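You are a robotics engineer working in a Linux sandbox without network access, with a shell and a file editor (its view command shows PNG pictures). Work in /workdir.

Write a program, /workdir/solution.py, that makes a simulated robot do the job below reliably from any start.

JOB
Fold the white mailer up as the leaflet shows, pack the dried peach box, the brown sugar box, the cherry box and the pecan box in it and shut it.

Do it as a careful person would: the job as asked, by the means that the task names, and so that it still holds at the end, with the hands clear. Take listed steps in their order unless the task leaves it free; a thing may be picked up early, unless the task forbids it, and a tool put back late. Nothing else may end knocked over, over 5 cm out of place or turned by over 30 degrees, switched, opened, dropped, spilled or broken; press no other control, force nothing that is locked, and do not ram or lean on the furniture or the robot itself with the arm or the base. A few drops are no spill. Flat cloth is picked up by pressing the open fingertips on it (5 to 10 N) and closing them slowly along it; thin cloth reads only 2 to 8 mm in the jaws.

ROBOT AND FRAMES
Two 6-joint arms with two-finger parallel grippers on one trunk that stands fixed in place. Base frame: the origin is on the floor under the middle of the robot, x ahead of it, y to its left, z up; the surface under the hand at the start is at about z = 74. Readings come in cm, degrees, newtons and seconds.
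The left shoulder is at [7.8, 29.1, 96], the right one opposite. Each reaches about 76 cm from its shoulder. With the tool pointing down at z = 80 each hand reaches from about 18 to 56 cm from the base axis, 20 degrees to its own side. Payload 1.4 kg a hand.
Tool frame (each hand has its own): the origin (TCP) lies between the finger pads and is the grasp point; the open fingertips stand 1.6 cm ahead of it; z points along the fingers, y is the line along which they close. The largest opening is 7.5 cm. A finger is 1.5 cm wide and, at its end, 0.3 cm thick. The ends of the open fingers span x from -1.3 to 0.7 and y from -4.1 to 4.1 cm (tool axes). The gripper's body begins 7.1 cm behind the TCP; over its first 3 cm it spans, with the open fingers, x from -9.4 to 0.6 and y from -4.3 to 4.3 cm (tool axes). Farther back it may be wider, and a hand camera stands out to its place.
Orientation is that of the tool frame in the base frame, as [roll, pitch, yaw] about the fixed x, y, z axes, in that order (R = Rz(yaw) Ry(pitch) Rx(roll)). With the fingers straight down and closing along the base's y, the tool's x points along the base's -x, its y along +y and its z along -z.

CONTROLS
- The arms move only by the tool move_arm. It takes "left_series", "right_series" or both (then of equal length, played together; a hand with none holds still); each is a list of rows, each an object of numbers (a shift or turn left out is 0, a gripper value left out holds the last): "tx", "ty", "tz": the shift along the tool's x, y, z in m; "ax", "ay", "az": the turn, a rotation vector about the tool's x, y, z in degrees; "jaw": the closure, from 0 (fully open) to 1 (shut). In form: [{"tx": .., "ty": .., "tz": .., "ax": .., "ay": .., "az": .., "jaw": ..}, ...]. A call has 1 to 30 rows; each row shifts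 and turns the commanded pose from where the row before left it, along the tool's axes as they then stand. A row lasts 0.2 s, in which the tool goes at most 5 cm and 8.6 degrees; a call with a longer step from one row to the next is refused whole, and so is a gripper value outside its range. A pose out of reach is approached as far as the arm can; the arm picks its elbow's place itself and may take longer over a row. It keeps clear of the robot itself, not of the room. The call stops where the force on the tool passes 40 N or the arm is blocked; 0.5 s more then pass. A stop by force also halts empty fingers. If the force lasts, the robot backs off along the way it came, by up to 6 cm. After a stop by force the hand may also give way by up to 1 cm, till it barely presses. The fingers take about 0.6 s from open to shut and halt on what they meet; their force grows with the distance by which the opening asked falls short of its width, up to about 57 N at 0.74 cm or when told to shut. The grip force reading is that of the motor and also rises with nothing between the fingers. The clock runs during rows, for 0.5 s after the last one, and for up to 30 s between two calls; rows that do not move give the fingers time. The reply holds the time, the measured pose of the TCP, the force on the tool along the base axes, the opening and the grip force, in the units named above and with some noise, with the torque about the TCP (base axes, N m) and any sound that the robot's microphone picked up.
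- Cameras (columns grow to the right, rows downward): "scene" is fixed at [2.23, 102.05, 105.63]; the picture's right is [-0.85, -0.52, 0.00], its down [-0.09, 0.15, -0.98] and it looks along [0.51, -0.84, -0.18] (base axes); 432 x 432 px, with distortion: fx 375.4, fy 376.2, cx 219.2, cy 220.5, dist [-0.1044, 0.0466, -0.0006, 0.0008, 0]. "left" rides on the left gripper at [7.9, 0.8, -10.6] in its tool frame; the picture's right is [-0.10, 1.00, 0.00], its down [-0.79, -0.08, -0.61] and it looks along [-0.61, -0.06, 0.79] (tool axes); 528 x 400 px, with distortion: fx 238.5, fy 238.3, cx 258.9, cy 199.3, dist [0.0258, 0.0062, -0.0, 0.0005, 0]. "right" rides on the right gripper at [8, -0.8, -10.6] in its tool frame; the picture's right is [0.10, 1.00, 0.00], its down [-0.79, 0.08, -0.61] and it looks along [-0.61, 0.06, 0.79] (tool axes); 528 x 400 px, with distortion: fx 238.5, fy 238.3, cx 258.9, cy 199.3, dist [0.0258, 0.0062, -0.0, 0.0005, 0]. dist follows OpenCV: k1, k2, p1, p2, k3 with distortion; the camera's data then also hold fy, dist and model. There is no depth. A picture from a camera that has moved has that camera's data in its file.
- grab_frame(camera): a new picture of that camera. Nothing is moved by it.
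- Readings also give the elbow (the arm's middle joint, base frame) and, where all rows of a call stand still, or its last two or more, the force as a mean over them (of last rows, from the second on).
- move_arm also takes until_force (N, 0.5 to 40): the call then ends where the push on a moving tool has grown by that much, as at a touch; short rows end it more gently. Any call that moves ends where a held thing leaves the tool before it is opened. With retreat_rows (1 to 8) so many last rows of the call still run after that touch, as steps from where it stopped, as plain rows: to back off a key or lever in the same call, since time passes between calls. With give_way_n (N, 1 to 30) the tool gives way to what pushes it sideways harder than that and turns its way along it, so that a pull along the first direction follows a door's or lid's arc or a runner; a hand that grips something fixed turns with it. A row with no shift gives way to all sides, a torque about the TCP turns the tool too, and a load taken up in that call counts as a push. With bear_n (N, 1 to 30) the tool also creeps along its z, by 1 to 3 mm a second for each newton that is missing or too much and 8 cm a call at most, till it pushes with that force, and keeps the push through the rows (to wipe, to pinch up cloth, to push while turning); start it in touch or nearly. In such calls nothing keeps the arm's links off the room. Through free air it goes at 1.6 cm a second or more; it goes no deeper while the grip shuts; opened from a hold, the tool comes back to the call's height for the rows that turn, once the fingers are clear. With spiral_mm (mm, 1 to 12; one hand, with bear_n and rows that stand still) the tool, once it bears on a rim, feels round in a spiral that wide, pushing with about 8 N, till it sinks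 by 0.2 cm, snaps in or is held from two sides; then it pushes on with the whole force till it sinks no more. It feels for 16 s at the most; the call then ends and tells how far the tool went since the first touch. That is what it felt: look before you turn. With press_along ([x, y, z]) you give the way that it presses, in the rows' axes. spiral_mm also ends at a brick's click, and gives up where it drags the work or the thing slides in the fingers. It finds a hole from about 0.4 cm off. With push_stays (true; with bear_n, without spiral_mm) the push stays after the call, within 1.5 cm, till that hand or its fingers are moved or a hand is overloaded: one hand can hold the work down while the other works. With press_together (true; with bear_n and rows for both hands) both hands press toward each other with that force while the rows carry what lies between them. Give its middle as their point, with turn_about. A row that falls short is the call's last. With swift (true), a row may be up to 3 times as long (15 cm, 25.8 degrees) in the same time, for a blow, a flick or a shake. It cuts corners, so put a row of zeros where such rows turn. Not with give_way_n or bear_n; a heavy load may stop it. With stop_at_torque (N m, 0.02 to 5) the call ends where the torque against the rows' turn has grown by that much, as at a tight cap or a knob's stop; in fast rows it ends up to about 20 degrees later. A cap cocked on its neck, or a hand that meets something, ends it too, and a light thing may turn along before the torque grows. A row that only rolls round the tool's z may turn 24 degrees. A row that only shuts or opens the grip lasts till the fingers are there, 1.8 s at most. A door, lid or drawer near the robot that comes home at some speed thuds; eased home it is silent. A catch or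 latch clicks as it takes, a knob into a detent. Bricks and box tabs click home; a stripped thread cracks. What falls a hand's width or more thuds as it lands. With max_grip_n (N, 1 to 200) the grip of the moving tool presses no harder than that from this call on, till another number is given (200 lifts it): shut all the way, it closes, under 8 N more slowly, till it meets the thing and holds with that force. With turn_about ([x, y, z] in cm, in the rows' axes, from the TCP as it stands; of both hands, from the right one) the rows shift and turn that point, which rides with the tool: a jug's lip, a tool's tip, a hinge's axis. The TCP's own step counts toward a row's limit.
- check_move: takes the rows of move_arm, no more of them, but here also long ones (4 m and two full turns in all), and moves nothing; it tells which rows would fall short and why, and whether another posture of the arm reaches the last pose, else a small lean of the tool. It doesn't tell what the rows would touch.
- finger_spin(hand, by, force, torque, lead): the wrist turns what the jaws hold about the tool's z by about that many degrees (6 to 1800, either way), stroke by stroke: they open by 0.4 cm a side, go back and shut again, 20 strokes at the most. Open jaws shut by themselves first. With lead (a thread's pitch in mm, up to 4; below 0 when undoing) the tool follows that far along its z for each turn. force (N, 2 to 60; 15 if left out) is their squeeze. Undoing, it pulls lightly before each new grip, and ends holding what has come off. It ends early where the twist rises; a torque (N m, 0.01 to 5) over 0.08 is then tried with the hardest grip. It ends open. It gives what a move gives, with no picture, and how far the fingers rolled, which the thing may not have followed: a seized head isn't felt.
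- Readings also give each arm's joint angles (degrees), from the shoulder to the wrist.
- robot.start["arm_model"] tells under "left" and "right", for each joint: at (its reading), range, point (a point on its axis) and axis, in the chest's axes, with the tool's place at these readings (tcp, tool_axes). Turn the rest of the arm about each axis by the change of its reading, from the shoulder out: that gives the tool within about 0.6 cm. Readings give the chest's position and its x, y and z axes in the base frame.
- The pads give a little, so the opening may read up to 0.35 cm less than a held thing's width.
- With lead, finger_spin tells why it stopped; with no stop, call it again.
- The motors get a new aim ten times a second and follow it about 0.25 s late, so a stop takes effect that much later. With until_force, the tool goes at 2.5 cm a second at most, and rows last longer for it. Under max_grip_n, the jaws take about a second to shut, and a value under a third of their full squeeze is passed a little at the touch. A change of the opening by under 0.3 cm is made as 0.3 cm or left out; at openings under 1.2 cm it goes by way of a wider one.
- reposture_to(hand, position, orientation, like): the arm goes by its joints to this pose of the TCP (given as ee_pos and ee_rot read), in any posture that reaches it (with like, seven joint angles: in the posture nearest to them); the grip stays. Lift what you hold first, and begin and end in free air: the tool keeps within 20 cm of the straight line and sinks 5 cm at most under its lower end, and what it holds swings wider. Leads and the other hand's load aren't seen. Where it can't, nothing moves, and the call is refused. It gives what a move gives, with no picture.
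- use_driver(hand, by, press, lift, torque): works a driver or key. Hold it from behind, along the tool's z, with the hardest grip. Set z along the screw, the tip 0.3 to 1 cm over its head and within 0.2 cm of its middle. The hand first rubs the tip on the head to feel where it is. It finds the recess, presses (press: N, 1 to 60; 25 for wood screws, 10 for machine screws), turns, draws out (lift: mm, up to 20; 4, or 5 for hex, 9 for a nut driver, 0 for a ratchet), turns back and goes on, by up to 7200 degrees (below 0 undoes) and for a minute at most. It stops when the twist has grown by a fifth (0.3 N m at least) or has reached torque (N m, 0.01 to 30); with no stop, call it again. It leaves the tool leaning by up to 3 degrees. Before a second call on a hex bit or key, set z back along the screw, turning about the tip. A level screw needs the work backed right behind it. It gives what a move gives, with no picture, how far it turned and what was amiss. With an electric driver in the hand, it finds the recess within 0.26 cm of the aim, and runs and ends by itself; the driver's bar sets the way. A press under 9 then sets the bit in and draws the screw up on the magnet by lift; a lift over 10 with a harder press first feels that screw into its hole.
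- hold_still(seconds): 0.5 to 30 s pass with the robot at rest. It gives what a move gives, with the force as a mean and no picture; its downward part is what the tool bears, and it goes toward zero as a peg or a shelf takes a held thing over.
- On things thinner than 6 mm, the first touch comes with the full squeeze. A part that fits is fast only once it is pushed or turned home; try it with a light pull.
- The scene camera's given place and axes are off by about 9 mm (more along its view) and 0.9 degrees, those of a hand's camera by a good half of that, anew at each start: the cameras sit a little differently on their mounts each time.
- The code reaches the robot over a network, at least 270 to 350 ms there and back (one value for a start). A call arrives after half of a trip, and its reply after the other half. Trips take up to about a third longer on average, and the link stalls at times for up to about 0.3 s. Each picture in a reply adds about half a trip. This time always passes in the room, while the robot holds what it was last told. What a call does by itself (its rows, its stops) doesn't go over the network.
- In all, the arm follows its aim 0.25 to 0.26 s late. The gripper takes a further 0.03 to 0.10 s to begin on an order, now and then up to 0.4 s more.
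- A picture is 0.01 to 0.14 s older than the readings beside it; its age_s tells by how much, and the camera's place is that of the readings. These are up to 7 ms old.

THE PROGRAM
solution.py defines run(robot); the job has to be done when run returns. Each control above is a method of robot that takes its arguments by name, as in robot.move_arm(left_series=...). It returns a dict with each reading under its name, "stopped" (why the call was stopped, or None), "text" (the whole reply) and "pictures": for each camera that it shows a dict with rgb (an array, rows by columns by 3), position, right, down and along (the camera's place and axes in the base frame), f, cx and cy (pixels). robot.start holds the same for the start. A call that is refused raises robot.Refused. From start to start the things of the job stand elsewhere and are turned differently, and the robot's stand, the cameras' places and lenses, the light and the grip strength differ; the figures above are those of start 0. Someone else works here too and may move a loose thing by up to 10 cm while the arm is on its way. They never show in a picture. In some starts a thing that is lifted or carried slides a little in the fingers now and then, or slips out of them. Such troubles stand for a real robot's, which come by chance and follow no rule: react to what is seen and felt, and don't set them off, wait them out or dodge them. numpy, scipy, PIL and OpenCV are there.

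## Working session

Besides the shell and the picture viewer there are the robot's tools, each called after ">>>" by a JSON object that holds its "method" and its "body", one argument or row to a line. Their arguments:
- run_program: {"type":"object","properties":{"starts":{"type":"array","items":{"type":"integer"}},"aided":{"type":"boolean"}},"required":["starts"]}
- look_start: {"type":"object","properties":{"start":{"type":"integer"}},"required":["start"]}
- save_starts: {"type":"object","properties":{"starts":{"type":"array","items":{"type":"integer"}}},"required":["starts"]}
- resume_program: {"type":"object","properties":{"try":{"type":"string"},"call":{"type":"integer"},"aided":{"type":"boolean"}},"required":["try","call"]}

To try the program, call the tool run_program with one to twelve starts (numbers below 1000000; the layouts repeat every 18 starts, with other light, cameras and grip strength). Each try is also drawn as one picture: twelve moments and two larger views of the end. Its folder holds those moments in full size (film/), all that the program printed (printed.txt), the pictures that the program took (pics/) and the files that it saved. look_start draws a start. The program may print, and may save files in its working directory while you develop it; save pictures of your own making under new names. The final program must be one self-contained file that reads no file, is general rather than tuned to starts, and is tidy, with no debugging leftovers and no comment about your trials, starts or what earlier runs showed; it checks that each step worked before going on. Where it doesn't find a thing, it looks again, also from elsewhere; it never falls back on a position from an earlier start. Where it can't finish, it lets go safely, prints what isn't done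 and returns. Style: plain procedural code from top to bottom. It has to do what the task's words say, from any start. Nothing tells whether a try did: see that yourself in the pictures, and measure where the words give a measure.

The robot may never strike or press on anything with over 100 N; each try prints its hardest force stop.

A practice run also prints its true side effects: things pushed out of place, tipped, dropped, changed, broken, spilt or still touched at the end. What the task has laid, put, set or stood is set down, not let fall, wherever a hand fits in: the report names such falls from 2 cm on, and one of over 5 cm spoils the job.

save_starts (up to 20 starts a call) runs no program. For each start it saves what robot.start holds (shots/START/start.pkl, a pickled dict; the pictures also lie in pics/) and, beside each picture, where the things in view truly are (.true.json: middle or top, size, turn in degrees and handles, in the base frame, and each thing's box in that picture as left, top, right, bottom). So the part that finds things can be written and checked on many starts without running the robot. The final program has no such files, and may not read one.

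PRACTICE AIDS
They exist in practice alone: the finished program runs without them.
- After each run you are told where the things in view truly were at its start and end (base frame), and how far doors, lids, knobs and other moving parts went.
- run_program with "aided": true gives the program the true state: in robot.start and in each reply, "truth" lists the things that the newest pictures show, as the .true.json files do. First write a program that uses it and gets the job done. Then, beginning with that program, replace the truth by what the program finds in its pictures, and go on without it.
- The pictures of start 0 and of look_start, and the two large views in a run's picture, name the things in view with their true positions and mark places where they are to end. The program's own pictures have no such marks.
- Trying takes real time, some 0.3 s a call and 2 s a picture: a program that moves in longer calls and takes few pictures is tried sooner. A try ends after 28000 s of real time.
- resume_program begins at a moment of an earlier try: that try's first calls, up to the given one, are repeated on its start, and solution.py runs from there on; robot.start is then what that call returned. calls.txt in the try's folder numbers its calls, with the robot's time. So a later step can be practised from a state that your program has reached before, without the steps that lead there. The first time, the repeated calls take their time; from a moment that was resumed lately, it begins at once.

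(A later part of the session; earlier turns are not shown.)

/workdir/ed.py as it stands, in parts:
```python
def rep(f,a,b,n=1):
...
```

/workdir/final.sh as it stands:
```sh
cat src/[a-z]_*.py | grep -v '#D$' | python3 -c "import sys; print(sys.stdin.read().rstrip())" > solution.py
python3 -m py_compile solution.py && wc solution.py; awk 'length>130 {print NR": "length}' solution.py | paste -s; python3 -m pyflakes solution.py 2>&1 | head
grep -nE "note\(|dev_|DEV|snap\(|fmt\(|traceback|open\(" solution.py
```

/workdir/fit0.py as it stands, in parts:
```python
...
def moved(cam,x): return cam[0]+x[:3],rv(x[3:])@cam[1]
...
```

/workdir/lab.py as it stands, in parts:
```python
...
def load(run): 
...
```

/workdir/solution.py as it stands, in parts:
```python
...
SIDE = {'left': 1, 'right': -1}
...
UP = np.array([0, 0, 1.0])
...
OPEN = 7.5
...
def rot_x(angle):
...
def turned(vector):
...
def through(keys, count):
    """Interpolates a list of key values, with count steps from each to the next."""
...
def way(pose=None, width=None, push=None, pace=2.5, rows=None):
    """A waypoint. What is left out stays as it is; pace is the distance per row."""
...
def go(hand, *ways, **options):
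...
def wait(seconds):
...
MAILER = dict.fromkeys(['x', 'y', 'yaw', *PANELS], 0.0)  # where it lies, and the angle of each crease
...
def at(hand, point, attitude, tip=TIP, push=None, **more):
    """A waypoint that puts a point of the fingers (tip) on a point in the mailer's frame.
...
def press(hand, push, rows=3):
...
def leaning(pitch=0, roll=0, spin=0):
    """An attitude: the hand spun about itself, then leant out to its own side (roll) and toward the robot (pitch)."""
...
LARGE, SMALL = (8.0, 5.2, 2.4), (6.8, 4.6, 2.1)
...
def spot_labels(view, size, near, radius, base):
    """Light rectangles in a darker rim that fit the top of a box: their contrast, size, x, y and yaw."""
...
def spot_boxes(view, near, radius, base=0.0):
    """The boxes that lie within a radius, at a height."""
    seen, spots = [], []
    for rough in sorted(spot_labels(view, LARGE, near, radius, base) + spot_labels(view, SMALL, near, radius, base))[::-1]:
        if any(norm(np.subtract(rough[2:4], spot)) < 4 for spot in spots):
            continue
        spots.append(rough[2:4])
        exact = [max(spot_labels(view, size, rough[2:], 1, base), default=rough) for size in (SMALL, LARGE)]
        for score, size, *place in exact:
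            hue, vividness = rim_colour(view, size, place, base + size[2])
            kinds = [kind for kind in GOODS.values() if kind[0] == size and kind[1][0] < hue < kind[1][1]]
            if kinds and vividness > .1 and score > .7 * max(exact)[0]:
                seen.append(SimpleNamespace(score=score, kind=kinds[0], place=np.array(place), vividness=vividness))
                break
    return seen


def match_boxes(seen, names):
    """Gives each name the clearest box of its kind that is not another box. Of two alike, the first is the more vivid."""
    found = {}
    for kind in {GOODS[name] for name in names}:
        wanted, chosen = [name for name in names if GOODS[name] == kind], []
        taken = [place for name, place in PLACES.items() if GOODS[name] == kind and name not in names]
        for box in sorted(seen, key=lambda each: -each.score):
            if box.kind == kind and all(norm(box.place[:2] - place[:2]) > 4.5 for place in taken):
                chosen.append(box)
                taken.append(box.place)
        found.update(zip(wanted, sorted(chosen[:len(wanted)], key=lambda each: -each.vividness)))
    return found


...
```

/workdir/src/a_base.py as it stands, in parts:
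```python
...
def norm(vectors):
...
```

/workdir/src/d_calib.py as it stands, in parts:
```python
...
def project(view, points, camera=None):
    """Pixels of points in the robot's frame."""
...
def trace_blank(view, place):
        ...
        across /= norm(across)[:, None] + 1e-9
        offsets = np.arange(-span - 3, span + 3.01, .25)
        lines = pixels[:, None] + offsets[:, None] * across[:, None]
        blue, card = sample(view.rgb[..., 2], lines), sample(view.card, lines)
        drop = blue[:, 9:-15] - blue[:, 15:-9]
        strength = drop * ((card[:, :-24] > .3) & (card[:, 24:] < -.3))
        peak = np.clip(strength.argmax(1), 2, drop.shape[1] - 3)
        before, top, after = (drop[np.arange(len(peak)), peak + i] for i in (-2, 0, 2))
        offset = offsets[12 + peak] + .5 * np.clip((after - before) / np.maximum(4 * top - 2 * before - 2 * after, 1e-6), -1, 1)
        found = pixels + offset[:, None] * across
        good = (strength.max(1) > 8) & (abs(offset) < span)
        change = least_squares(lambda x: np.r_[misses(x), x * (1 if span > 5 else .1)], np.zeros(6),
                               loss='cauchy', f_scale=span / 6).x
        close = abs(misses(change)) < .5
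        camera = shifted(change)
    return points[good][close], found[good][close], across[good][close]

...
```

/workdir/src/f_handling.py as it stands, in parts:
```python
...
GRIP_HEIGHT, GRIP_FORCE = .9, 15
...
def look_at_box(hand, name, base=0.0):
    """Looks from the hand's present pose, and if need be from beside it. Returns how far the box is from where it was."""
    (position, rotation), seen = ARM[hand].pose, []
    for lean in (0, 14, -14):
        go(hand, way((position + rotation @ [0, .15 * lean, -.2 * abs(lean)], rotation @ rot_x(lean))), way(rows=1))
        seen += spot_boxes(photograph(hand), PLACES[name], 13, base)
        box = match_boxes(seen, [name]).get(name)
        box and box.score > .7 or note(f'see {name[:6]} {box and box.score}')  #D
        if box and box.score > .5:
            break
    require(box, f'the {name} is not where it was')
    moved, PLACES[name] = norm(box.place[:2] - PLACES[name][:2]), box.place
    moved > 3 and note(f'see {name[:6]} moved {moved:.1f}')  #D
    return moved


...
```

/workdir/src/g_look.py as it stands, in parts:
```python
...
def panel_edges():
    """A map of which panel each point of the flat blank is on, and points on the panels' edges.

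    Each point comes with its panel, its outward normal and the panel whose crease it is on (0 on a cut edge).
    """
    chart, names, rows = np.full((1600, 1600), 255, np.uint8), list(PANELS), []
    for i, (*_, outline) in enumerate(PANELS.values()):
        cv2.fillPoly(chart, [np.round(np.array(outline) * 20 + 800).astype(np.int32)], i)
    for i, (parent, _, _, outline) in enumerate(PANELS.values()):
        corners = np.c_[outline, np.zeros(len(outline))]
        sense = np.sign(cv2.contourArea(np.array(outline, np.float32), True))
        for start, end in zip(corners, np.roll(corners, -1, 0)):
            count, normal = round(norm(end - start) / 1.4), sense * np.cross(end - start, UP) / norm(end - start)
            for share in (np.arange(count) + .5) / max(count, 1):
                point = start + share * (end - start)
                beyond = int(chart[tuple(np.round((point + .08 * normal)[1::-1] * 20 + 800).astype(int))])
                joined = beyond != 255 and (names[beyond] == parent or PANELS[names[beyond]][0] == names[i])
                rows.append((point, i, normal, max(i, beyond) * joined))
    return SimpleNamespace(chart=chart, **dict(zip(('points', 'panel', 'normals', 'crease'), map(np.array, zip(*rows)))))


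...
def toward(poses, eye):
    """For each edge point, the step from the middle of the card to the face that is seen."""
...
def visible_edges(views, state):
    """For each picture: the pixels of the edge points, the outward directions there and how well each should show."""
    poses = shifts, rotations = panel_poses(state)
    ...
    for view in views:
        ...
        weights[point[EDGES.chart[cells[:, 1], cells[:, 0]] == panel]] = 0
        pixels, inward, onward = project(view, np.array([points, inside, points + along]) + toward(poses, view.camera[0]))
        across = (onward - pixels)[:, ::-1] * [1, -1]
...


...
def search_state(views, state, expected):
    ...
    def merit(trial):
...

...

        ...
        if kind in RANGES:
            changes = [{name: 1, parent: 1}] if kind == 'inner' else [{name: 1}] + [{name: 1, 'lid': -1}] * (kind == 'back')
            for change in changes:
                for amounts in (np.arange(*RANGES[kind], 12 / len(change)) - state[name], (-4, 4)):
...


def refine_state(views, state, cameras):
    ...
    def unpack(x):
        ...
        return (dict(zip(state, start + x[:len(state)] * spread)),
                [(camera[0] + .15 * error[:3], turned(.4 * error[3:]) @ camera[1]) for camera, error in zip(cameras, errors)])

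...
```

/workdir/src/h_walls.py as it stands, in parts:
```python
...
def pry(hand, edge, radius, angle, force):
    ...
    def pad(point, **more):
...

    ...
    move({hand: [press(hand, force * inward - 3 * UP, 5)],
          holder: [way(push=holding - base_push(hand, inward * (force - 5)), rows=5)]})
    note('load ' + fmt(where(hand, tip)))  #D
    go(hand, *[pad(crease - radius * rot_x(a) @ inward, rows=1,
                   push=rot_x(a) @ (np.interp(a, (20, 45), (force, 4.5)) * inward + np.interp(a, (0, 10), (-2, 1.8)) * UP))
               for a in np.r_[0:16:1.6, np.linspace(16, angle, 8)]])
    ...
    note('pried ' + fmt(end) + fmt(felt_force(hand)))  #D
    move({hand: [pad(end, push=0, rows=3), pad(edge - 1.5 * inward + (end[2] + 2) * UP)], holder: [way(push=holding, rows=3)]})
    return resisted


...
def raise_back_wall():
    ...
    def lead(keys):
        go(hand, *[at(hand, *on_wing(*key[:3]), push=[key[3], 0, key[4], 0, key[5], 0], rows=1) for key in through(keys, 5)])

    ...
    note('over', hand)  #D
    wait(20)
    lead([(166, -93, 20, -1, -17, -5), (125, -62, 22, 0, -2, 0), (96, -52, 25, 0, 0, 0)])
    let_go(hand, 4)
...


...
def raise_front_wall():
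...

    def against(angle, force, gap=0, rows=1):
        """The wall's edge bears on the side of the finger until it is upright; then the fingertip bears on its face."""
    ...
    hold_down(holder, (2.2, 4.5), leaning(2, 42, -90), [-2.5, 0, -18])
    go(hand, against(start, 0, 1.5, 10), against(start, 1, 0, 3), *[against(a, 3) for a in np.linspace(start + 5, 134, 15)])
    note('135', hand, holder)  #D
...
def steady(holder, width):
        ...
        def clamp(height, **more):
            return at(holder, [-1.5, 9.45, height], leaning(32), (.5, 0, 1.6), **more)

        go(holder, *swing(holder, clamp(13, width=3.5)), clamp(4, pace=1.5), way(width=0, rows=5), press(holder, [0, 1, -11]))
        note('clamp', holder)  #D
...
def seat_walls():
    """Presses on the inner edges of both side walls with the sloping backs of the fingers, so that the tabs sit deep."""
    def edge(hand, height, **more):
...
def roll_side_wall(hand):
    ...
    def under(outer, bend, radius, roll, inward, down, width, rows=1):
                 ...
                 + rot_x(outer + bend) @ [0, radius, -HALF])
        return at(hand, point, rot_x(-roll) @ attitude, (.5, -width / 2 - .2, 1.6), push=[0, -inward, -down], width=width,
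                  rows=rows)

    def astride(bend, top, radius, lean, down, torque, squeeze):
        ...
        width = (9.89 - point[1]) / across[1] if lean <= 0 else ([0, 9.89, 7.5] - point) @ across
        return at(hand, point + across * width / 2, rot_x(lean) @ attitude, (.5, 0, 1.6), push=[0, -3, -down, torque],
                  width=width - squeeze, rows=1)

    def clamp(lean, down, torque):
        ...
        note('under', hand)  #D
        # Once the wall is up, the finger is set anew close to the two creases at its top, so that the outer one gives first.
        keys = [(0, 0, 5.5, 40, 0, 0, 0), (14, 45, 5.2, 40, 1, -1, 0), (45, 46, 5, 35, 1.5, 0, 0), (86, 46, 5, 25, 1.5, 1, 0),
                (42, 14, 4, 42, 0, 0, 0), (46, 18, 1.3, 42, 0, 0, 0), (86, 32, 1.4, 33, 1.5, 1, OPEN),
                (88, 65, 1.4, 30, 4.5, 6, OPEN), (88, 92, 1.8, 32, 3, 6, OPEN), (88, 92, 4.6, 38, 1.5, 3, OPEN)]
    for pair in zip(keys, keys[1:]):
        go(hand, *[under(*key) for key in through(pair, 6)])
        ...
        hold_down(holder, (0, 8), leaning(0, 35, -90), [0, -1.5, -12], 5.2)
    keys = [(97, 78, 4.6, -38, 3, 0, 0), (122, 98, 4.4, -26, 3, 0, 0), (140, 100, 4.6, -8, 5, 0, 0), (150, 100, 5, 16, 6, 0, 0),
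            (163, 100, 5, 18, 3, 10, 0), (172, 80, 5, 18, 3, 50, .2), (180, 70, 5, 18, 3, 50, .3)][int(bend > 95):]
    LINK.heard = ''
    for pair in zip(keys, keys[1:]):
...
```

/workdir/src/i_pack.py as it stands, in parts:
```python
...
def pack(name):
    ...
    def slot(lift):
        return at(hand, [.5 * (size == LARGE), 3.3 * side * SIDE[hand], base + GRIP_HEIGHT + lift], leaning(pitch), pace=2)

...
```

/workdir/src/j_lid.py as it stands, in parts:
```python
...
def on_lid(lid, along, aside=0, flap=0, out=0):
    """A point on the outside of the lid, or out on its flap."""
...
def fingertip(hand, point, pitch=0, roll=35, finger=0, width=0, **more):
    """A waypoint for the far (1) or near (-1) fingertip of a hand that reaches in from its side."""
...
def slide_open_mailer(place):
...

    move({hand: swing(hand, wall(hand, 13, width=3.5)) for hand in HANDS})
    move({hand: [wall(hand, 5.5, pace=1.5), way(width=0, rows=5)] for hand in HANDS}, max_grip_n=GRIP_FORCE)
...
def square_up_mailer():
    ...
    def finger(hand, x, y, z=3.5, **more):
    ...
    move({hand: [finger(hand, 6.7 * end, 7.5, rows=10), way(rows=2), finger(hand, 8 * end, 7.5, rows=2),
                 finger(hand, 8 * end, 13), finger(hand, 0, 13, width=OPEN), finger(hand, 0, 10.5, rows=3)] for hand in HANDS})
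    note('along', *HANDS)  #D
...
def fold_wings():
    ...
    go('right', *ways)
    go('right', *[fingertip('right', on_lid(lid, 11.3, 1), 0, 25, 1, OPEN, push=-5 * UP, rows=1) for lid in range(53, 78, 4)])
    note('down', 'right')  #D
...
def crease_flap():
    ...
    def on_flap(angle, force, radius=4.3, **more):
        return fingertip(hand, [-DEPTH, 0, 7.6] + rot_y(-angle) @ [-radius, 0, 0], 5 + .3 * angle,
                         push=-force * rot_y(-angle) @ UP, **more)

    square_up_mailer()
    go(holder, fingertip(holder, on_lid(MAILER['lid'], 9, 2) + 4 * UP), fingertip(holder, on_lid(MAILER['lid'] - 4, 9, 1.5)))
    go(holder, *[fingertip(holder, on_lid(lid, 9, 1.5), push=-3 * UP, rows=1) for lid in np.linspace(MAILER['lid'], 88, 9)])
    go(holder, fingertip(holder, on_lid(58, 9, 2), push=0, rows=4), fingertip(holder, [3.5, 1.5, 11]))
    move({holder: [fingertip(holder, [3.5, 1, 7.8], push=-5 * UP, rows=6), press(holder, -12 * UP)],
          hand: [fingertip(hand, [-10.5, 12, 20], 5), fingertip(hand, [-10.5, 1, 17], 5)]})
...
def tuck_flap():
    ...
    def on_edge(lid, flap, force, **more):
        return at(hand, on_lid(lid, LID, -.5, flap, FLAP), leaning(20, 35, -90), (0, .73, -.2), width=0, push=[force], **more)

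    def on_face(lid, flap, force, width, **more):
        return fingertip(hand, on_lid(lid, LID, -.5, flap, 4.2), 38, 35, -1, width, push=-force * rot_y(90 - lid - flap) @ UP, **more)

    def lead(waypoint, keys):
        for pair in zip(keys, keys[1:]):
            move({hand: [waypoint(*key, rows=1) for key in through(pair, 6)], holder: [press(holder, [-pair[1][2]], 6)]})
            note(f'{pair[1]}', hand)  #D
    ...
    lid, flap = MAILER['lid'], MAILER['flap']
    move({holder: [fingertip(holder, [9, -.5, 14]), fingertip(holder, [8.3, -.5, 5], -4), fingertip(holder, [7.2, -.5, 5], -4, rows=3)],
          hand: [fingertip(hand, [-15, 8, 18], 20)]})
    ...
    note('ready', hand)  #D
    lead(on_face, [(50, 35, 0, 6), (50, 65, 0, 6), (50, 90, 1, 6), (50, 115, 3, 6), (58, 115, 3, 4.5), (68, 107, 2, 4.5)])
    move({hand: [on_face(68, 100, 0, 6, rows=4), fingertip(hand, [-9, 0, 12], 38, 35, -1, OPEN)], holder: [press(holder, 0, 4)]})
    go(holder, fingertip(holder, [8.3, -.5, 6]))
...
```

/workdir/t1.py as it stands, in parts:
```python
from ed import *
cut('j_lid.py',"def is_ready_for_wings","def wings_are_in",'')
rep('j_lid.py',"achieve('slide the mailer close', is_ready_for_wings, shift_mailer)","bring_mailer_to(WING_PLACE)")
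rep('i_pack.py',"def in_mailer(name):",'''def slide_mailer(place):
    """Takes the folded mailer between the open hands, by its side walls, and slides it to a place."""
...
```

```bash
cd /workdir; export OMP_NUM_THREADS=1; cp solution.py /tmp/before.py; python3 - <<'E'
from ed import *
def wrap(f,before,after,indent):
    rep(f,before+' '+after,before+'\n'+' '*indent+after)
rep('d_calib.py',"        offset = offsets[12 + peak] + .5 * np.clip((after - before) / np.maximum(4 * top - 2 * before - 2 * after, 1e-6), -1, 1)",
"        curvature = np.maximum(4 * top - 2 * before - 2 * after, 1e-6)\n        offset = offsets[12 + peak] + .5 * np.clip((after - before) / curvature, -1, 1)")
rep('e_goods.py',"    for rough in sorted(spot_labels(view, LARGE, near, radius, base) + spot_labels(view, SMALL, near, radius, base))[::-1]:",
"    labels = spot_labels(view, LARGE, near, radius, base) + spot_labels(view, SMALL, near, radius, base)\n    for rough in sorted(labels, reverse=True):")
rep('e_goods.py','Gives each name the clearest box of its kind that is not another box. Of two alike, the first is the more vivid.','Gives each name the clearest box of its kind that is still free. Of two alike, the first is the more vivid.')
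rep('f_handling.py',"Looks from the hand's present pose, and if need be from beside it. Returns how far the box is from where it was.","Looks from the hand's present pose, and if need be from beside it. Returns how far the box has moved.")
rep('g_look.py',"    return SimpleNamespace(chart=chart, **dict(zip(('points', 'panel', 'normals', 'crease'), map(np.array, zip(*rows)))))",
"    points, panel, normals, crease = map(np.array, zip(*rows))\n    return SimpleNamespace(chart=chart, points=points, panel=panel, normals=normals, crease=crease)")
rep('g_look.py',"        pixels, inward, onward = project(view, np.array([points, inside, points + along]) + toward(poses, view.camera[0]))",
"        on_face = np.array([points, inside, points + along]) + toward(poses, view.camera[0])\n        pixels, inward, onward = project(view, on_face)")
rep('g_look.py',"""            changes = [{name: 1, parent: 1}] if kind == 'inner' else [{name: 1}] + [{name: 1, 'lid': -1}] * (kind == 'back')
            for change in changes:""","""            coupled = {'inner': [{name: 1, parent: 1}], 'back': [{name: 1}, {name: 1, 'lid': -1}]}
            for change in coupled.get(kind, [{name: 1}]):""")
wrap('g_look.py',"turned(.4 * error[3:]) @ camera[1])","for camera, error",17)
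rep('h_walls.py',"""    go(hand, *[pad(crease - radius * rot_x(a) @ inward, rows=1,
                   push=rot_x(a) @ (np.interp(a, (20, 45), (force, 4.5)) * inward + np.interp(a, (0, 10), (-2, 1.8)) * UP))""",
"""    go(hand, *[pad(crease - radius * rot_x(a) @ inward, rows=1,
                   push=rot_x(a) @ [0, -np.interp(a, (20, 45), (force, 4.5)), np.interp(a, (0, 10), (-2, 1.8))])""")
wrap('h_walls.py',"(end[2] + 2) * UP)],","holder: [way",10)
wrap('h_walls.py',"0, key[5], 0], rows=1)","for key in through(keys, 5)",19)
wrap('h_walls.py',"against(start, 1, 0, 3),","*[against",7)
wrap('h_walls.py',"clamp(4, pace=1.5), way(width=0, rows=5),","press(holder",11)
rep('h_walls.py',"Presses on the inner edges of both side walls with the sloping backs of the fingers, so that the tabs sit deep.","Presses on the inner edges of both side walls with the backs of the fingers, so that the tabs sit deep.")
rep('h_walls.py',"push=[0, -inward, -down], width=width,\n                  rows=rows)","push=[0, -inward, -down],\n                  width=width, rows=rows)")
rep('h_walls.py',"(.5, 0, 1.6), push=[0, -3, -down, torque],\n                  width=0, rows=4)","(.5, 0, 1.6),\n                  push=[0, -3, -down, torque], width=0, rows=4)")
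rep('h_walls.py',"# Once the wall is up, the finger is set anew close to the two creases at its top, so that the outer one gives first.","# Once the wall is up, the finger is set anew close to the two creases at its top, so that the outer one gives.")
rep('h_walls.py',"""(45, 46, 5, 35, 1.5, 0, 0), (86, 46, 5, 25, 1.5, 1, 0),
                (42, 14, 4, 42, 0, 0, 0), (46, 18, 1.3, 42, 0, 0, 0), (86, 32, 1.4, 33, 1.5, 1, OPEN),
                (88, 65, 1.4, 30, 4.5, 6, OPEN), (88, 92, 1.8, 32, 3, 6, OPEN), (88, 92, 4.6, 38, 1.5, 3, OPEN)]""",
"""(45, 46, 5, 35, 1.5, 0, 0),
                (86, 46, 5, 25, 1.5, 1, 0), (42, 14, 4, 42, 0, 0, 0), (46, 18, 1.3, 42, 0, 0, 0),
                (86, 32, 1.4, 33, 1.5, 1, OPEN), (88, 65, 1.4, 30, 4.5, 6, OPEN), (88, 92, 1.8, 32, 3, 6, OPEN),
                (88, 92, 4.6, 38, 1.5, 3, OPEN)]""")
rep('h_walls.py',"""(140, 100, 4.6, -8, 5, 0, 0), (150, 100, 5, 16, 6, 0, 0),
            (163, 100, 5, 18, 3, 10, 0), (172, 80, 5, 18, 3, 50, .2), (180""","""(140, 100, 4.6, -8, 5, 0, 0),
            (150, 100, 5, 16, 6, 0, 0), (163, 100, 5, 18, 3, 10, 0), (172, 80, 5, 18, 3, 50, .2),
            (180""")
rep('i_pack.py',"        return at(hand, [.5 * (size == LARGE), 3.3 * side * SIDE[hand], base + GRIP_HEIGHT + lift], leaning(pitch), pace=2)",
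"        point = [.5 * (size == LARGE), 3.3 * side * SIDE[hand], base + GRIP_HEIGHT + lift]\n        return at(hand, point, leaning(pitch), pace=2)")
wrap('j_lid.py',"finger(hand, 0, 10.5, rows=3)]","for hand",10)
wrap('j_lid.py',"push=-5 * UP, rows=1)","for lid in range(53",18)
wrap('j_lid.py',"9, 2) + 4 * UP),","fingertip(holder, on_lid(MAILER['lid'] - 4",7)
wrap('j_lid.py',"push=-3 * UP, rows=1)","for lid in np.linspace",17)
wrap('j_lid.py',"(0, .73, -.2), width=0,","push=[force]",18)
wrap('j_lid.py',"38, 35, -1, width,","push=-force",25)
wrap('j_lid.py',"for key in through(pair, 6)],","holder:",18)
wrap('j_lid.py',"[8.3, -.5, 5], -4),","fingertip(holder, [7.2",19)
wrap('j_lid.py',"(58, 115, 3, 4.5),","(68, 107",19)
wrap('j_lid.py',"38, 35, -1, OPEN)],","holder: [press",10)
rep('h_walls.py',"    wait(20)\n","    wait(20)  # a crease takes its set only with time\n")
E
sh mk.sh x0.py | grep -v FAR; sh final.sh;  awk 'length>120' solution.py; ls runs/100_start40/pics | head -3; ls runs/100_start40/pics | wc -l
```

```text
The mailer is folded, packed and shut.
SLAB make_room:1779>set_boxes_aside:1774>park:965>set_down:933>carry:927 4.0 right 1
SLAB make_room:1779>set_boxes_aside:1774>park:965>set_down:934 3.0 right 6
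SLAB fold_mailer:1794>raise_front_wall:1352 3.9 left 9
END real 9 cpu 9 706
 1780 11091 85649 solution.py

python3.13: No module named pyflakes
000_left.json
000_left.png
000_right.json
284
```

```bash
cd /workdir; ls runs | head -5; ls runs/001*/pics | head -30; ls pics | head; ls old | head -30
```

```text
002_start17
003_start11
003_start2
004_start2
005_start2
cal0.py
dry.py
e1.py
e10.py
e11.py
e12.py
e13.py
e14.py
e15.py
e16.py
e17.py
e18.py
e19.py
e2.py
e20.py
e21.py
e3.py
e4.py
e5.py
e6.py
e7.py
e8.py
e9.py
fit1.py
fit2.py
lib0.py
mk.sh
src_085
src_086
src_088ls: cannot access 'runs/001*/pics': No such file or directory
```

```bash
cd /workdir; export OMP_NUM_THREADS=1; python3 - <<'E'
import json,glob,numpy as np
from PIL import Image
best=[]
for f in glob.glob('runs/00[2-4]_*/pics/*.json')+glob.glob('runs/100_start4[0-3]/pics/*.json'):
    if 'true' in f or 'scene' in f: continue
    j=json.load(open(f))
    if 'position' not in j: continue
    d=np.array([68,48,86])-j['position']; r=np.linalg.norm(d); c=d@j['along']/r
    if c>.85: best.append((round(r),round(c,2),f))
best.sort(); print(best[:8])
im=Image.open('start0/pics/000_scene.png').crop((0,130,220,340)).resize((1100,1050),Image.LANCZOS); im.save('v/leaf.png')
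E
```

```text
[(28, np.float64(0.88), 'runs/100_start41/pics/155_left.json'), (32, np.float64(0.9), 'runs/002_start17/pics/008_left.json'), (34, np.float64(0.9), 'runs/100_start41/pics/547_left.json'), (35, np.float64(0.86), 'runs/100_start43/pics/554_left.json'), (35, np.float64(0.93), 'runs/100_start41/pics/177_left.json'), (39, np.float64(0.93), 'runs/002_start17/pics/006_left.json'), (42, np.float64(0.88), 'runs/100_start40/pics/555_left.json'), (43, np.float64(0.9), 'runs/100_start43/pics/162_left.json')]
```

View /workdir/v/leaf.png

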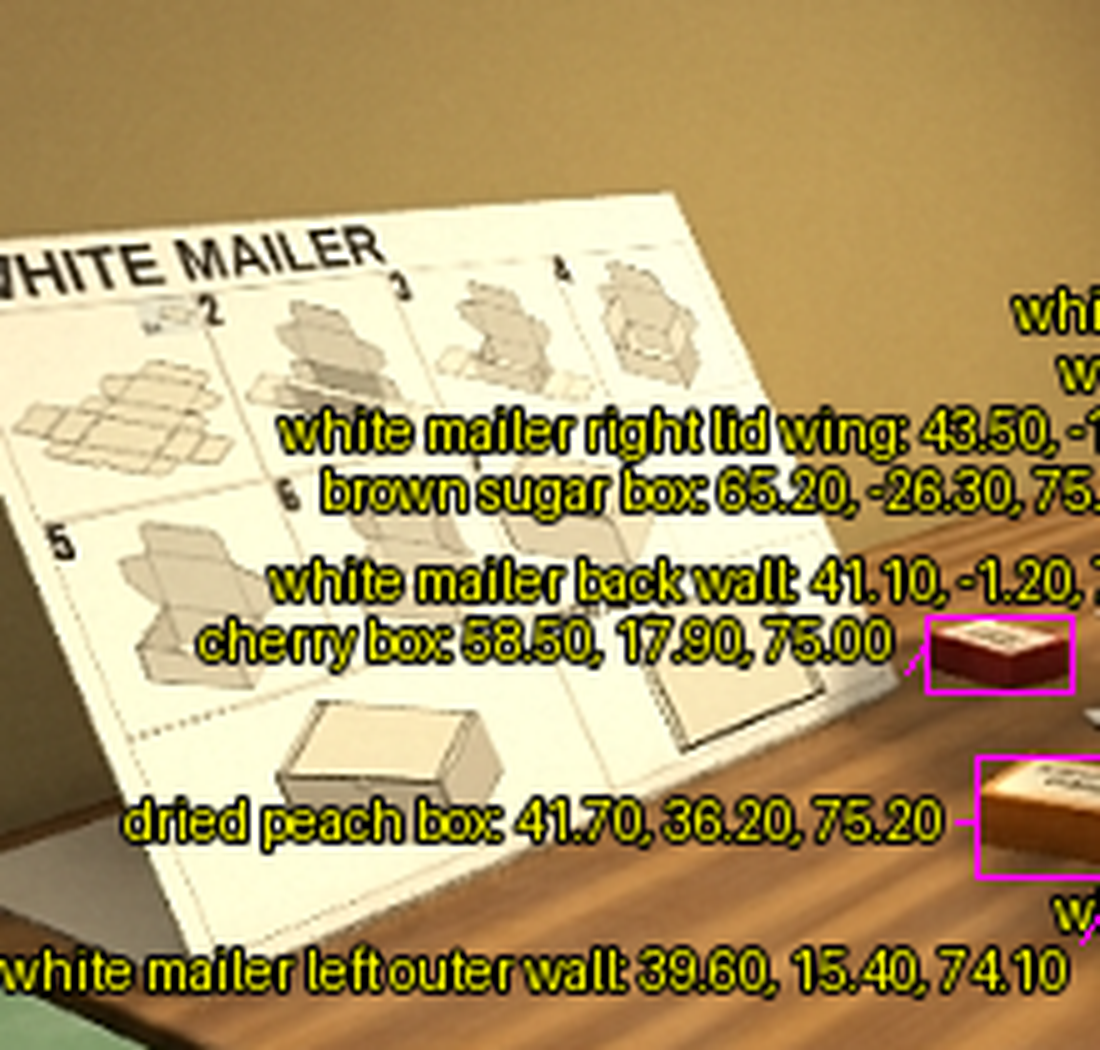

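>>> {"method": "run_program", "body": {
  "starts": [52,53,54,55,56,57,58,59,60,61,62,63]
}}

```text
start 52: the program ran to its end; ended at 1264 s after 873 calls; force stops 1, the hardest at 40 N; side effects: none; picture: runs/102_start52/film.png
truly, at the start (base frame, cm): white mailer middle [35.7, 11.7, 74.1], turned -88.0 degrees; dried peach box middle [43.8, 44.9, 75.2], turned -49.0 degrees; white mailer inside top [36.1, 11.7, 74.3], turned -88.0 degrees; brown sugar box middle [55.9, -19.5, 75.2], turned 166.0 degrees; cherry box middle [53.7, 34.6, 75.0], turned -99.0 degrees; pecan box middle [44.4, -20.4, 75.0], turned -107.0 degrees; white mailer left wall top middle [35.0, 29.1, 74.1], turned to 0.0 degrees (shut 90.0, open 0.0); white mailer left inner wall middle [34.8, 33.1, 74.1], turned to 0.0 degrees (shut 90.0, open 0.0); white mailer left outer wall middle [35.1, 25.2, 74.1], turned to 0.0 degrees (shut 90.0, open 0.0); white mailer left back ear middle [44.8, 24.3, 74.1], turned to 0.0 degrees (shut 90.0, open 0.0); white mailer left front ear middle [25.5, 23.5, 74.1], turned to -0.0 degrees (shut 90.0, open 0.0); white mailer left lid wing middle [54.6, 23.9, 74.1], turned to 0.0 degrees (shut 90.0, open 0.0); white mailer back wall middle [45.5, 12.1, 74.1], turned to -0.0 degrees (shut 90.0, open 0.0); white mailer front wall middle [25.9, 11.3, 74.1], turned to 0.0 degrees (shut 90.0, open 0.0); white mailer lid middle [55.1, 12.5, 74.1], turned to -0.0 degrees (shut 90.0, open 0.0); white mailer right inner wall middle [36.6, -9.7, 74.1], turned to 0.0 degrees (shut 90.0, open 0.0)
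truly, at the end (base frame, cm): white mailer left wall top middle [40.6, 9.3, 81.4], turned to 90.7 degrees (shut 90.0, open 0.0); white mailer right wall top middle [39.9, -9.7, 81.4], turned to 91.9 degrees (shut 90.0, open 0.0); white mailer left lid wing middle [40.7, 8.5, 78.5], turned to 89.2 degrees (shut 90.0, open 0.0); white mailer right lid wing middle [40.1, -9.0, 78.5], turned to 89.2 degrees (shut 90.0, open 0.0); white mailer left outer wall middle [40.6, 9.6, 77.8], turned to 89.6 degrees (shut 90.0, open 0.0); white mailer right outer wall middle [39.9, -10.1, 77.8], turned to 89.6 degrees (shut 90.0, open 0.0); white mailer left inner wall middle [40.6, 8.9, 77.8], turned to 88.7 degrees (shut 90.0, open 0.0); white mailer right inner wall middle [39.9, -9.3, 77.8], turned to 87.5 degrees (shut 90.0, open 0.0); white mailer lid middle [40.3, -0.2, 81.2], turned to 91.5 degrees (shut 90.0, open 0.0); white mailer back wall middle [46.4, -0.4, 77.8], turned to 90.7 degrees (shut 90.0, open 0.0); white mailer front wall middle [34.1, 0.0, 77.8], turned to 89.6 degrees (shut 90.0, open 0.0)
truly, parts that move: white mailer left wall top turns from 90 (shut) to 0 (open) degrees: 0 at the start, 0 to 98.8 on the way, 90.7 at the end; white mailer left inner wall turns from 90 (shut) to 0 (open) degrees: 0 at the start, 0 to 106.3 on the way, 88.7 at the end; white mailer left outer wall turns from 90 (shut) to 0 (open) degrees: 0 at the start, 0 to 90.8 on the way, 89.6 at the end; white mailer left back ear turns from 90 (shut) to 0 (open) degrees: 0 at the start, -78.9 to 162.2 on the way, 89.6 at the end; white mailer left front ear turns from 90 (shut) to 0 (open) degrees: -0 at the start, -77 to 165.7 on the way, 89.5 at the end; white mailer left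 lid wing turns from 90 (shut) to 0 (open) degrees: 0 at the start, 0 to 90.1 on the way, 89.2 at the end; white mailer back wall turns from 90 (shut) to 0 (open) degrees: -0 at the start, -0 to 162 on the way, 90.7 at the end; white mailer front wall turns from 90 (shut) to 0 (open) degrees: 0 at the start, 0 to 161 on the way, 89.6 at the end
While trying to lock the right wall: stopped in row 15 (right hand): the force on the tool passed its limit at 40 N (the readings are from after the stop); the commanded pose is now the measured one
While trying to slide the mailer close: the side walls are not in the hands
The mailer is folded, packed and shut.

start 53: the program ran to its end; ended at 1246 s after 829 calls; force stops 0; side effects: none; picture: runs/102_start53/film.png
truly, at the start (base frame, cm): white mailer middle [33.7, 5.8, 74.1], turned -90.0 degrees; dried peach box middle [43.2, 41.7, 75.2], turned 36.0 degrees; white mailer inside top [34.1, 5.8, 74.3], turned -90.0 degrees; brown sugar box middle [45.4, -39.0, 75.2], turned 104.0 degrees; cherry box middle [51.1, 27.8, 75.0], turned -132.0 degrees; pecan box middle [61.5, -20.4, 75.0], turned 58.0 degrees; white mailer left outer wall middle [33.8, 19.3, 74.1], turned to 0.0 degrees (shut 90.0, open 0.0); white mailer left front ear middle [24.1, 18.1, 74.1], turned to -0.0 degrees (shut 90.0, open 0.0); white mailer left wall top middle [33.8, 23.3, 74.1], turned to 0.0 degrees (shut 90.0, open 0.0); white mailer front wall middle [24.0, 5.8, 74.1], turned to 0.0 degrees (shut 90.0, open 0.0); white mailer left inner wall middle [33.8, 27.2, 74.1], turned to 0.0 degrees (shut 90.0, open 0.0); white mailer left back ear middle [43.5, 18.0, 74.1], turned to 0.0 degrees (shut 90.0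, open 0.0); white mailer back wall middle [43.6, 5.8, 74.1], turned to -0.0 degrees (shut 90.0, open 0.0); white mailer right front ear middle [24.0, -6.4, 74.1], turned to -0.0 degrees (shut 90.0, open 0.0); white mailer right outer wall middle [33.7, -7.7, 74.1], turned to -0.0 degrees (shut 90.0, open 0.0); white mailer left lid wing middle [53.2, 17.2, 74.1], turned to 0.0 degrees (shut 90.0, open 0.0)
truly, at the end (base frame, cm): white mailer right wall top middle [39.0, -9.8, 81.4], turned to 92.1 degrees (shut 90.0, open 0.0); white mailer left wall top middle [40.6, 9.2, 81.4], turned to 92.0 degrees (shut 90.0, open 0.0); white mailer right lid wing middle [39.2, -9.0, 78.5], turned to 89.2 degrees (shut 90.0, open 0.0); white mailer left lid wing middle [40.7, 8.4, 78.5], turned to 89.2 degrees (shut 90.0, open 0.0); white mailer right outer wall middle [38.9, -10.1, 77.8], turned to 89.6 degrees (shut 90.0, open 0.0); white mailer left outer wall middle [40.6, 9.5, 77.8], turned to 89.6 degrees (shut 90.0, open 0.0); white mailer right inner wall middle [39.0, -9.4, 77.8], turned to 87.3 degrees (shut 90.0, open 0.0); white mailer left inner wall middle [40.5, 8.8, 77.8], turned to 87.5 degrees (shut 90.0, open 0.0); white mailer lid middle [39.8, -0.3, 81.2], turned to 91.5 degrees (shut 90.0, open 0.0); white mailer back wall middle [45.8, -0.8, 77.8], turned to 90.7 degrees (shut 90.0, open 0.0); white mailer front wall middle [33.6, 0.2, 77.8], turned to 89.6 degrees (shut 90.0, open 0.0); mailer leaflet middle [71.0, 35.3, 87.3], turned -89.0 degrees
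truly, parts that move: white mailer left outer wall turns from 90 (shut) to 0 (open) degrees: 0 at the start, 0 to 90.6 on the way, 89.6 at the end; white mailer left front ear turns from 90 (shut) to 0 (open) degrees: -0 at the start, -76.4 to 164.6 on the way, 89.6 at the end; white mailer left wall top turns from 90 (shut) to 0 (open) degrees: 0 at the start, 0 to 98.6 on the way, 92 at the end; white mailer front wall turns from 90 (shut) to 0 (open) degrees: 0 at the start, 0 to 160.9 on the way, 89.6 at the end; white mailer left inner wall turns from 90 (shut) to 0 (open) degrees: 0 at the start, 0 to 110.3 on the way, 87.5 at the end; white mailer left back ear turns from 90 (shut) to 0 (open) degrees: 0 at the start, -78.9 to 162.4 on the way, 89.6 at the end; white mailer back wall turns from 90 (shut) to 0 (open) degrees: -0 at the start, -0 to 162 on the way, 90.7 at the end; white mailer right front ear turns from 90 (shut) to 0 (open) degrees: -0 at the start, -76.4 to 167.3 on the way, 89.6 at the end
While trying to pack the pecan box: the pecan box is not in the hand
The mailer is folded, packed and shut.

start 54: the program ran to its end; ended at 1269 s after 854 calls; force stops 0; side effects: none; picture: runs/102_start54/film.png
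truly, at the start (base frame, cm): white mailer middle [32.7, 3.9, 74.1], turned -121.0 degrees; dried peach box middle [41.7, 36.2, 75.2], turned 7.0 degrees; white mailer inside top [33.0, 3.7, 74.3], turned -121.0 degrees; brown sugar box middle [65.2, -26.2, 75.2], turned 140.0 degrees; cherry box middle [58.5, 18.0, 75.0], turned 167.0 degrees; pecan box middle [48.7, -32.8, 75.0], turned 155.0 degrees; white mailer left front ear middle [30.7, 19.4, 74.1], turned to -0.0 degrees (shut 90.0, open 0.0); white mailer left outer wall middle [39.6, 15.5, 74.1], turned to 0.0 degrees (shut 90.0, open 0.0); white mailer left wall top middle [41.6, 18.9, 74.1], turned to 0.0 degrees (shut 90.0, open 0.0); white mailer left inner wall middle [43.7, 22.3, 74.1], turned to 0.0 degrees (shut 90.0, open 0.0); white mailer front wall middle [24.3, 8.9, 74.1], turned to 0.0 degrees (shut 90.0, open 0.0); white mailer left back ear middle [47.3, 9.4, 74.1], turned to 0.0 degrees (shut 90.0, open 0.0); white mailer back wall middle [41.1, -1.2, 74.1], turned to -0.0 degrees (shut 90.0, open 0.0); white mailer left lid wing middle [55.2, 3.7, 74.1], turned to 0.0 degrees (shut 90.0, open 0.0); white mailer right front ear middle [18.1, -1.7, 74.1], turned to -0.0 degrees (shut 90.0, open 0.0); white mailer right outer wall middle [25.7, -7.7, 74.1], turned to -0.0 degrees (shut 90.0, open 0.0)
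truly, at the end (base frame, cm): white mailer left wall top middle [39.6, 9.2, 81.4], turned to 92.4 degrees (shut 90.0, open 0.0); white mailer right wall top middle [39.3, -9.8, 81.4], turned to 92.0 degrees (shut 90.0, open 0.0); white mailer left lid wing middle [39.8, 8.4, 78.5], turned to 89.2 degrees (shut 90.0, open 0.0); white mailer right lid wing middle [39.5, -9.1, 78.5], turned to 89.2 degrees (shut 90.0, open 0.0); white mailer left outer wall middle [39.6, 9.5, 77.8], turned to 89.6 degrees (shut 90.0, open 0.0); white mailer right outer wall middle [39.3, -10.2, 77.8], turned to 89.6 degrees (shut 90.0, open 0.0); white mailer left inner wall middle [39.6, 8.8, 77.8], turned to 87.1 degrees (shut 90.0, open 0.0); white mailer right inner wall middle [39.3, -9.4, 77.8], turned to 87.4 degrees (shut 90.0, open 0.0); white mailer lid middle [39.5, -0.3, 81.2], turned to 91.5 degrees (shut 90.0, open 0.0); white mailer back wall middle [45.6, -0.4, 77.8], turned to 90.7 degrees (shut 90.0, open 0.0); white mailer front wall middle [33.3, -0.2, 77.8], turned to 89.5 degrees (shut 90.0, open 0.0)
truly, parts that move: white mailer left front ear turns from 90 (shut) to 0 (open) degrees: -0 at the start, -77 to 163.7 on the way, 89.6 at the end; white mailer left outer wall turns from 90 (shut) to 0 (open) degrees: 0 at the start, 0 to 90.9 on the way, 89.6 at the end; white mailer left wall top turns from 90 (shut) to 0 (open) degrees: 0 at the start, 0 to 98.1 on the way, 92.4 at the end; white mailer left inner wall turns from 90 (shut) to 0 (open) degrees: 0 at the start, 0 to 110.2 on the way, 87.1 at the end; white mailer front wall turns from 90 (shut) to 0 (open) degrees: 0 at the start, 0 to 161 on the way, 89.5 at the end; white mailer left back ear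 turns from 90 (shut) to 0 (open) degrees: 0 at the start, -78.9 to 162.5 on the way, 89.6 at the end; white mailer back wall turns from 90 (shut) to 0 (open) degrees: -0 at the start, -0 to 162.1 on the way, 90.7 at the end; white mailer left lid wing turns from 90 (shut) to 0 (open) degrees: 0 at the start, 0 to 89.8 on the way, 89.2 at the end
While trying to pack the cherry box: the cherry box is not in the hand
The mailer is folded, packed and shut.

start 55: the program ran to its end; ended at 1267 s after 840 calls; force stops 0; side effects: none; picture: runs/102_start55/film.png
truly, at the start (base frame, cm): white mailer middle [33.1, -0.4, 74.1], turned -111.0 degrees; dried peach box middle [51.2, 32.6, 75.2], turned -70.0 degrees; white mailer inside top [33.5, -0.5, 74.3], turned -111.0 degrees; brown sugar box middle [29.3, -29.9, 75.2], turned 107.0 degrees; cherry box middle [31.5, 33.0, 75.0], turned -136.0 degrees; pecan box middle [46.8, -31.1, 75.0], turned 48.0 degrees; white mailer right outer wall middle [28.3, -13.0, 74.1], turned to -0.0 degrees (shut 90.0, open 0.0); white mailer left front ear middle [28.5, 14.5, 74.1], turned to -0.0 degrees (shut 90.0, open 0.0); white mailer right wall top middle [26.9, -16.7, 74.1], turned to 0.0 degrees (shut 90.0, open 0.0); white mailer left outer wall middle [38.0, 12.2, 74.1], turned to 0.0 degrees (shut 90.0, open 0.0); white mailer right back ear middle [37.8, -15.3, 74.1], turned to 0.0 degrees (shut 90.0, open 0.0); white mailer left wall top middle [39.4, 16.0, 74.1], turned to 0.0 degrees (shut 90.0, open 0.0); white mailer right inner wall middle [25.5, -20.4, 74.1], turned to 0.0 degrees (shut 90.0, open 0.0); white mailer front wall middle [24.0, 3.1, 74.1], turned to 0.0 degrees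 (shut 90.0, open 0.0); white mailer right front ear middle [19.7, -8.4, 74.1], turned to -0.0 degrees (shut 90.0, open 0.0); white mailer left inner wall middle [40.8, 19.6, 74.1], turned to 0.0 degrees (shut 90.0, open 0.0)
truly, at the end (base frame, cm): white mailer left wall top middle [40.1, 9.5, 81.4], turned to 91.7 degrees (shut 90.0, open 0.0); white mailer right wall top middle [39.9, -9.6, 81.4], turned to 92.6 degrees (shut 90.0, open 0.0); white mailer left lid wing middle [40.3, 8.7, 78.5], turned to 89.2 degrees (shut 90.0, open 0.0); white mailer right lid wing middle [40.1, -8.8, 78.5], turned to 89.2 degrees (shut 90.0, open 0.0); white mailer left outer wall middle [40.1, 9.8, 77.8], turned to 89.6 degrees (shut 90.0, open 0.0); white mailer right outer wall middle [39.9, -9.9, 77.8], turned to 89.6 degrees (shut 90.0, open 0.0); white mailer left inner wall middle [40.1, 9.1, 77.8], turned to 87.8 degrees (shut 90.0, open 0.0); white mailer right inner wall middle [39.9, -9.2, 77.8], turned to 86.9 degrees (shut 90.0, open 0.0); white mailer lid middle [40.1, -0.1, 81.2], turned to 91.5 degrees (shut 90.0, open 0.0); white mailer back wall middle [46.1, -0.1, 77.8], turned to 90.7 degrees (shut 90.0, open 0.0); white mailer front wall middle [33.8, 0.0, 77.8], turned to 89.6 degrees (shut 90.0, open 0.0); mailer leaflet middle [70.8, 35.6, 87.3], turned -89.0 degrees
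truly, parts that move: white mailer right outer wall turns from 90 (shut) to 0 (open) degrees: -0 at the start, -0.4 to 90.4 on the way, 89.6 at the end; white mailer left front ear turns from 90 (shut) to 0 (open) degrees: -0 at the start, -75.6 to 163.2 on the way, 89.6 at the end; white mailer right wall top turns from 90 (shut) to 0 (open) degrees: 0 at the start, 0 to 99.6 on the way, 92.6 at the end; white mailer left outer wall turns from 90 (shut) to 0 (open) degrees: 0 at the start, 0 to 90.9 on the way, 89.6 at the end; white mailer right back ear turns from 90 (shut) to 0 (open) degrees: 0 at the start, -78.9 to 155.4 on the way, 89.6 at the end; white mailer left wall top turns from 90 (shut) to 0 (open) degrees: 0 at the start, 0 to 96.3 on the way, 91.7 at the end; white mailer right inner wall turns from 90 (shut) to 0 (open) degrees: 0 at the start, 0 to 110.3 on the way, 86.9 at the end; white mailer front wall turns from 90 (shut) to 0 (open) degrees: 0 at the start, 0 to 160.6 on the way, 89.6 at the end
The mailer is folded, packed and shut.

start 56: the program ran to its end; ended at 1310 s after 906 calls; force stops 0; side effects: none; picture: runs/102_start56/film.png
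truly, at the start (base frame, cm): white mailer middle [39.0, 1.5, 74.1], turned -98.0 degrees; dried peach box middle [56.1, 38.4, 75.2], turned -106.0 degrees; white mailer inside top [39.4, 1.4, 74.3], turned -98.0 degrees; brown sugar box middle [49.1, -33.3, 75.2], turned 78.0 degrees; cherry box middle [35.1, 34.0, 75.0], turned 117.0 degrees; pecan box middle [29.1, -28.4, 75.0], turned 1.0 degrees; white mailer right front ear middle [27.8, -9.3, 74.1], turned to -0.0 degrees (shut 90.0, open 0.0); white mailer left front ear middle [31.1, 15.0, 74.1], turned to -0.0 degrees (shut 90.0, open 0.0); white mailer left outer wall middle [40.9, 14.9, 74.1], turned to 0.0 degrees (shut 90.0, open 0.0); white mailer right outer wall middle [37.2, -11.9, 74.1], turned to -0.0 degrees (shut 90.0, open 0.0); white mailer left wall top middle [41.4, 18.8, 74.1], turned to 0.0 degrees (shut 90.0, open 0.0); white mailer right wall top middle [36.7, -15.8, 74.1], turned to 0.0 degrees (shut 90.0, open 0.0); white mailer left inner wall middle [42.0, 22.7, 74.1], turned to 0.0 degrees (shut 90.0, open 0.0); white mailer right inner wall middle [36.1, -19.7, 74.1], turned to 0.0 degrees (shut 90.0, open 0.0); white mailer front wall middle [29.4, 2.8, 74.1], turned to 0.0 degrees (shut 90.0, open 0.0); white mailer left back ear middle [50.3, 12.3, 74.1], turned to 0.0 degrees (shut 90.0, open 0.0)
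truly, at the end (base frame, cm): white mailer left wall top middle [40.2, 9.3, 81.4], turned to 92.5 degrees (shut 90.0, open 0.0); white mailer right wall top middle [40.0, -9.8, 81.4], turned to 92.0 degrees (shut 90.0, open 0.0); white mailer left lid wing middle [40.3, 8.5, 78.5], turned to 89.2 degrees (shut 90.0, open 0.0); white mailer right lid wing middle [40.1, -9.0, 78.5], turned to 89.2 degrees (shut 90.0, open 0.0); white mailer left outer wall middle [40.2, 9.6, 77.8], turned to 89.6 degrees (shut 90.0, open 0.0); white mailer left inner wall middle [40.2, 8.9, 77.8], turned to 86.9 degrees (shut 90.0, open 0.0); white mailer right outer wall middle [40.0, -10.1, 77.8], turned to 89.6 degrees (shut 90.0, open 0.0); white mailer right inner wall middle [40.0, -9.4, 77.8], turned to 87.4 degrees (shut 90.0, open 0.0); white mailer lid middle [40.1, -0.3, 81.2], turned to 91.5 degrees (shut 90.0, open 0.0); white mailer back wall middle [46.2, -0.3, 77.8], turned to 90.7 degrees (shut 90.0, open 0.0); white mailer front wall middle [33.9, -0.2, 77.8], turned to 89.5 degrees (shut 90.0, open 0.0); mailer leaflet middle [73.3, 32.4, 87.3], turned -88.0 degrees
truly, parts that move: white mailer right front ear turns from 90 (shut) to 0 (open) degrees: -0 at the start, -75.4 to 165.9 on the way, 89.6 at the end; white mailer left front ear turns from 90 (shut) to 0 (open) degrees: -0 at the start, -76.2 to 162.9 on the way, 89.5 at the end; white mailer left outer wall turns from 90 (shut) to 0 (open) degrees: 0 at the start, 0 to 90.5 on the way, 89.6 at the end; white mailer right outer wall turns from 90 (shut) to 0 (open) degrees: -0 at the start, -0.1 to 90.4 on the way, 89.6 at the end; white mailer left wall top turns from 90 (shut) to 0 (open) degrees: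 0 at the start, 0 to 98.1 on the way, 92.5 at the end; white mailer right wall top turns from 90 (shut) to 0 (open) degrees: 0 at the start, 0 to 99.8 on the way, 92 at the end; white mailer left inner wall turns from 90 (shut) to 0 (open) degrees: 0 at the start, 0 to 109.8 on the way, 86.9 at the end; white mailer right inner wall turns from 90 (shut) to 0 (open) degrees: 0 at the start, 0 to 111.2 on the way, 87.4 at the end
While trying to set the brown sugar box aside: the brown sugar box is not in the hand
While trying to pack the dried peach box: the dried peach box is not gripped in its middle
The mailer is folded, packed and shut.

start 57: the program ran to its end; ended at 1360 s after 875 calls; force stops 0; side effects: none; picture: runs/102_start57/film.png
truly, at the start (base frame, cm): white mailer middle [41.4, 12.7, 74.1], turned -93.0 degrees; dried peach box middle [43.8, 47.1, 75.2], turned -127.0 degrees; white mailer inside top [41.8, 12.7, 74.3], turned -93.0 degrees; brown sugar box middle [59.0, -24.7, 75.2], turned -115.0 degrees; cherry box middle [57.0, 33.0, 75.0], turned 15.0 degrees; pecan box middle [48.6, -16.8, 75.0], turned -150.0 degrees; white mailer left front ear middle [32.5, 25.5, 74.1], turned to -0.0 degrees (shut 90.0, open 0.0); white mailer front wall middle [31.6, 13.2, 74.1], turned to 0.0 degrees (shut 90.0, open 0.0); white mailer left outer wall middle [42.2, 26.2, 74.1], turned to 0.0 degrees (shut 90.0, open 0.0); white mailer left wall top middle [42.4, 30.1, 74.1], turned to 0.0 degrees (shut 90.0, open 0.0); white mailer left inner wall middle [42.6, 34.1, 74.1], turned to 0.0 degrees (shut 90.0, open 0.0); white mailer left back ear middle [51.8, 24.4, 74.1], turned to 0.0 degrees (shut 90.0, open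 0.0); white mailer right front ear middle [31.0, 1.0, 74.1], turned to -0.0 degrees (shut 90.0, open 0.0); white mailer back wall middle [51.2, 12.1, 74.1], turned to -0.0 degrees (shut 90.0, open 0.0); white mailer right outer wall middle [40.6, -0.8, 74.1], turned to -0.0 degrees (shut 90.0, open 0.0); white mailer left lid wing middle [61.5, 23.0, 74.1], turned to 0.0 degrees (shut 90.0, open 0.0)
truly, at the end (base frame, cm): white mailer left wall top middle [40.8, 9.4, 81.4], turned to 92.6 degrees (shut 90.0, open 0.0); white mailer right wall top middle [40.4, -9.6, 81.4], turned to 91.9 degrees (shut 90.0, open 0.0); white mailer left lid wing middle [41.0, 8.6, 78.5], turned to 89.2 degrees (shut 90.0, open 0.0); white mailer right lid wing middle [40.6, -8.8, 78.5], turned to 89.2 degrees (shut 90.0, open 0.0); white mailer left outer wall middle [40.8, 9.8, 77.8], turned to 89.6 degrees (shut 90.0, open 0.0); white mailer left inner wall middle [40.8, 9.0, 77.8], turned to 86.9 degrees (shut 90.0, open 0.0); white mailer right outer wall middle [40.4, -9.9, 77.8], turned to 89.6 degrees (shut 90.0, open 0.0); white mailer right inner wall middle [40.4, -9.2, 77.8], turned to 87.5 degrees (shut 90.0, open 0.0); white mailer lid middle [40.7, -0.1, 81.2], turned to 91.5 degrees (shut 90.0, open 0.0); white mailer back wall middle [46.7, -0.2, 77.8], turned to 90.7 degrees (shut 90.0, open 0.0); white mailer tuck flap middle [34.8, 0.0, 77.7], turned to 88.1 degrees (shut 90.0, open 0.0); white mailer front wall middle [34.5, 0.0, 77.8], turned to 89.6 degrees (shut 90.0, open 0.0)
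truly, parts that move: white mailer left front ear turns from 90 (shut) to 0 (open) degrees: -0 at the start, -75.7 to 165.1 on the way, 89.6 at the end; white mailer front wall turns from 90 (shut) to 0 (open) degrees: 0 at the start, -0.1 to 160.6 on the way, 89.6 at the end; white mailer left outer wall turns from 90 (shut) to 0 (open) degrees: 0 at the start, 0 to 90.8 on the way, 89.6 at the end; white mailer left wall top turns from 90 (shut) to 0 (open) degrees: 0 at the start, 0 to 94.5 on the way, 92.6 at the end; white mailer left inner wall turns from 90 (shut) to 0 (open) degrees: 0 at the start, 0 to 107.8 on the way, 86.9 at the end; white mailer left back ear turns from 90 (shut) to 0 (open) degrees: 0 at the start, -78.9 to 164.7 on the way, 89.6 at the end; white mailer right front ear turns from 90 (shut) to 0 (open) degrees: -0 at the start, -75.7 to 165.1 on the way, 89.6 at the end; white mailer back wall turns from 90 (shut) to 0 (open) degrees: -0 at the start, -0 to 161.9 on the way, 90.7 at the end
While trying to pack the cherry box: the cherry box is not in the hand
The mailer is folded, packed and shut.

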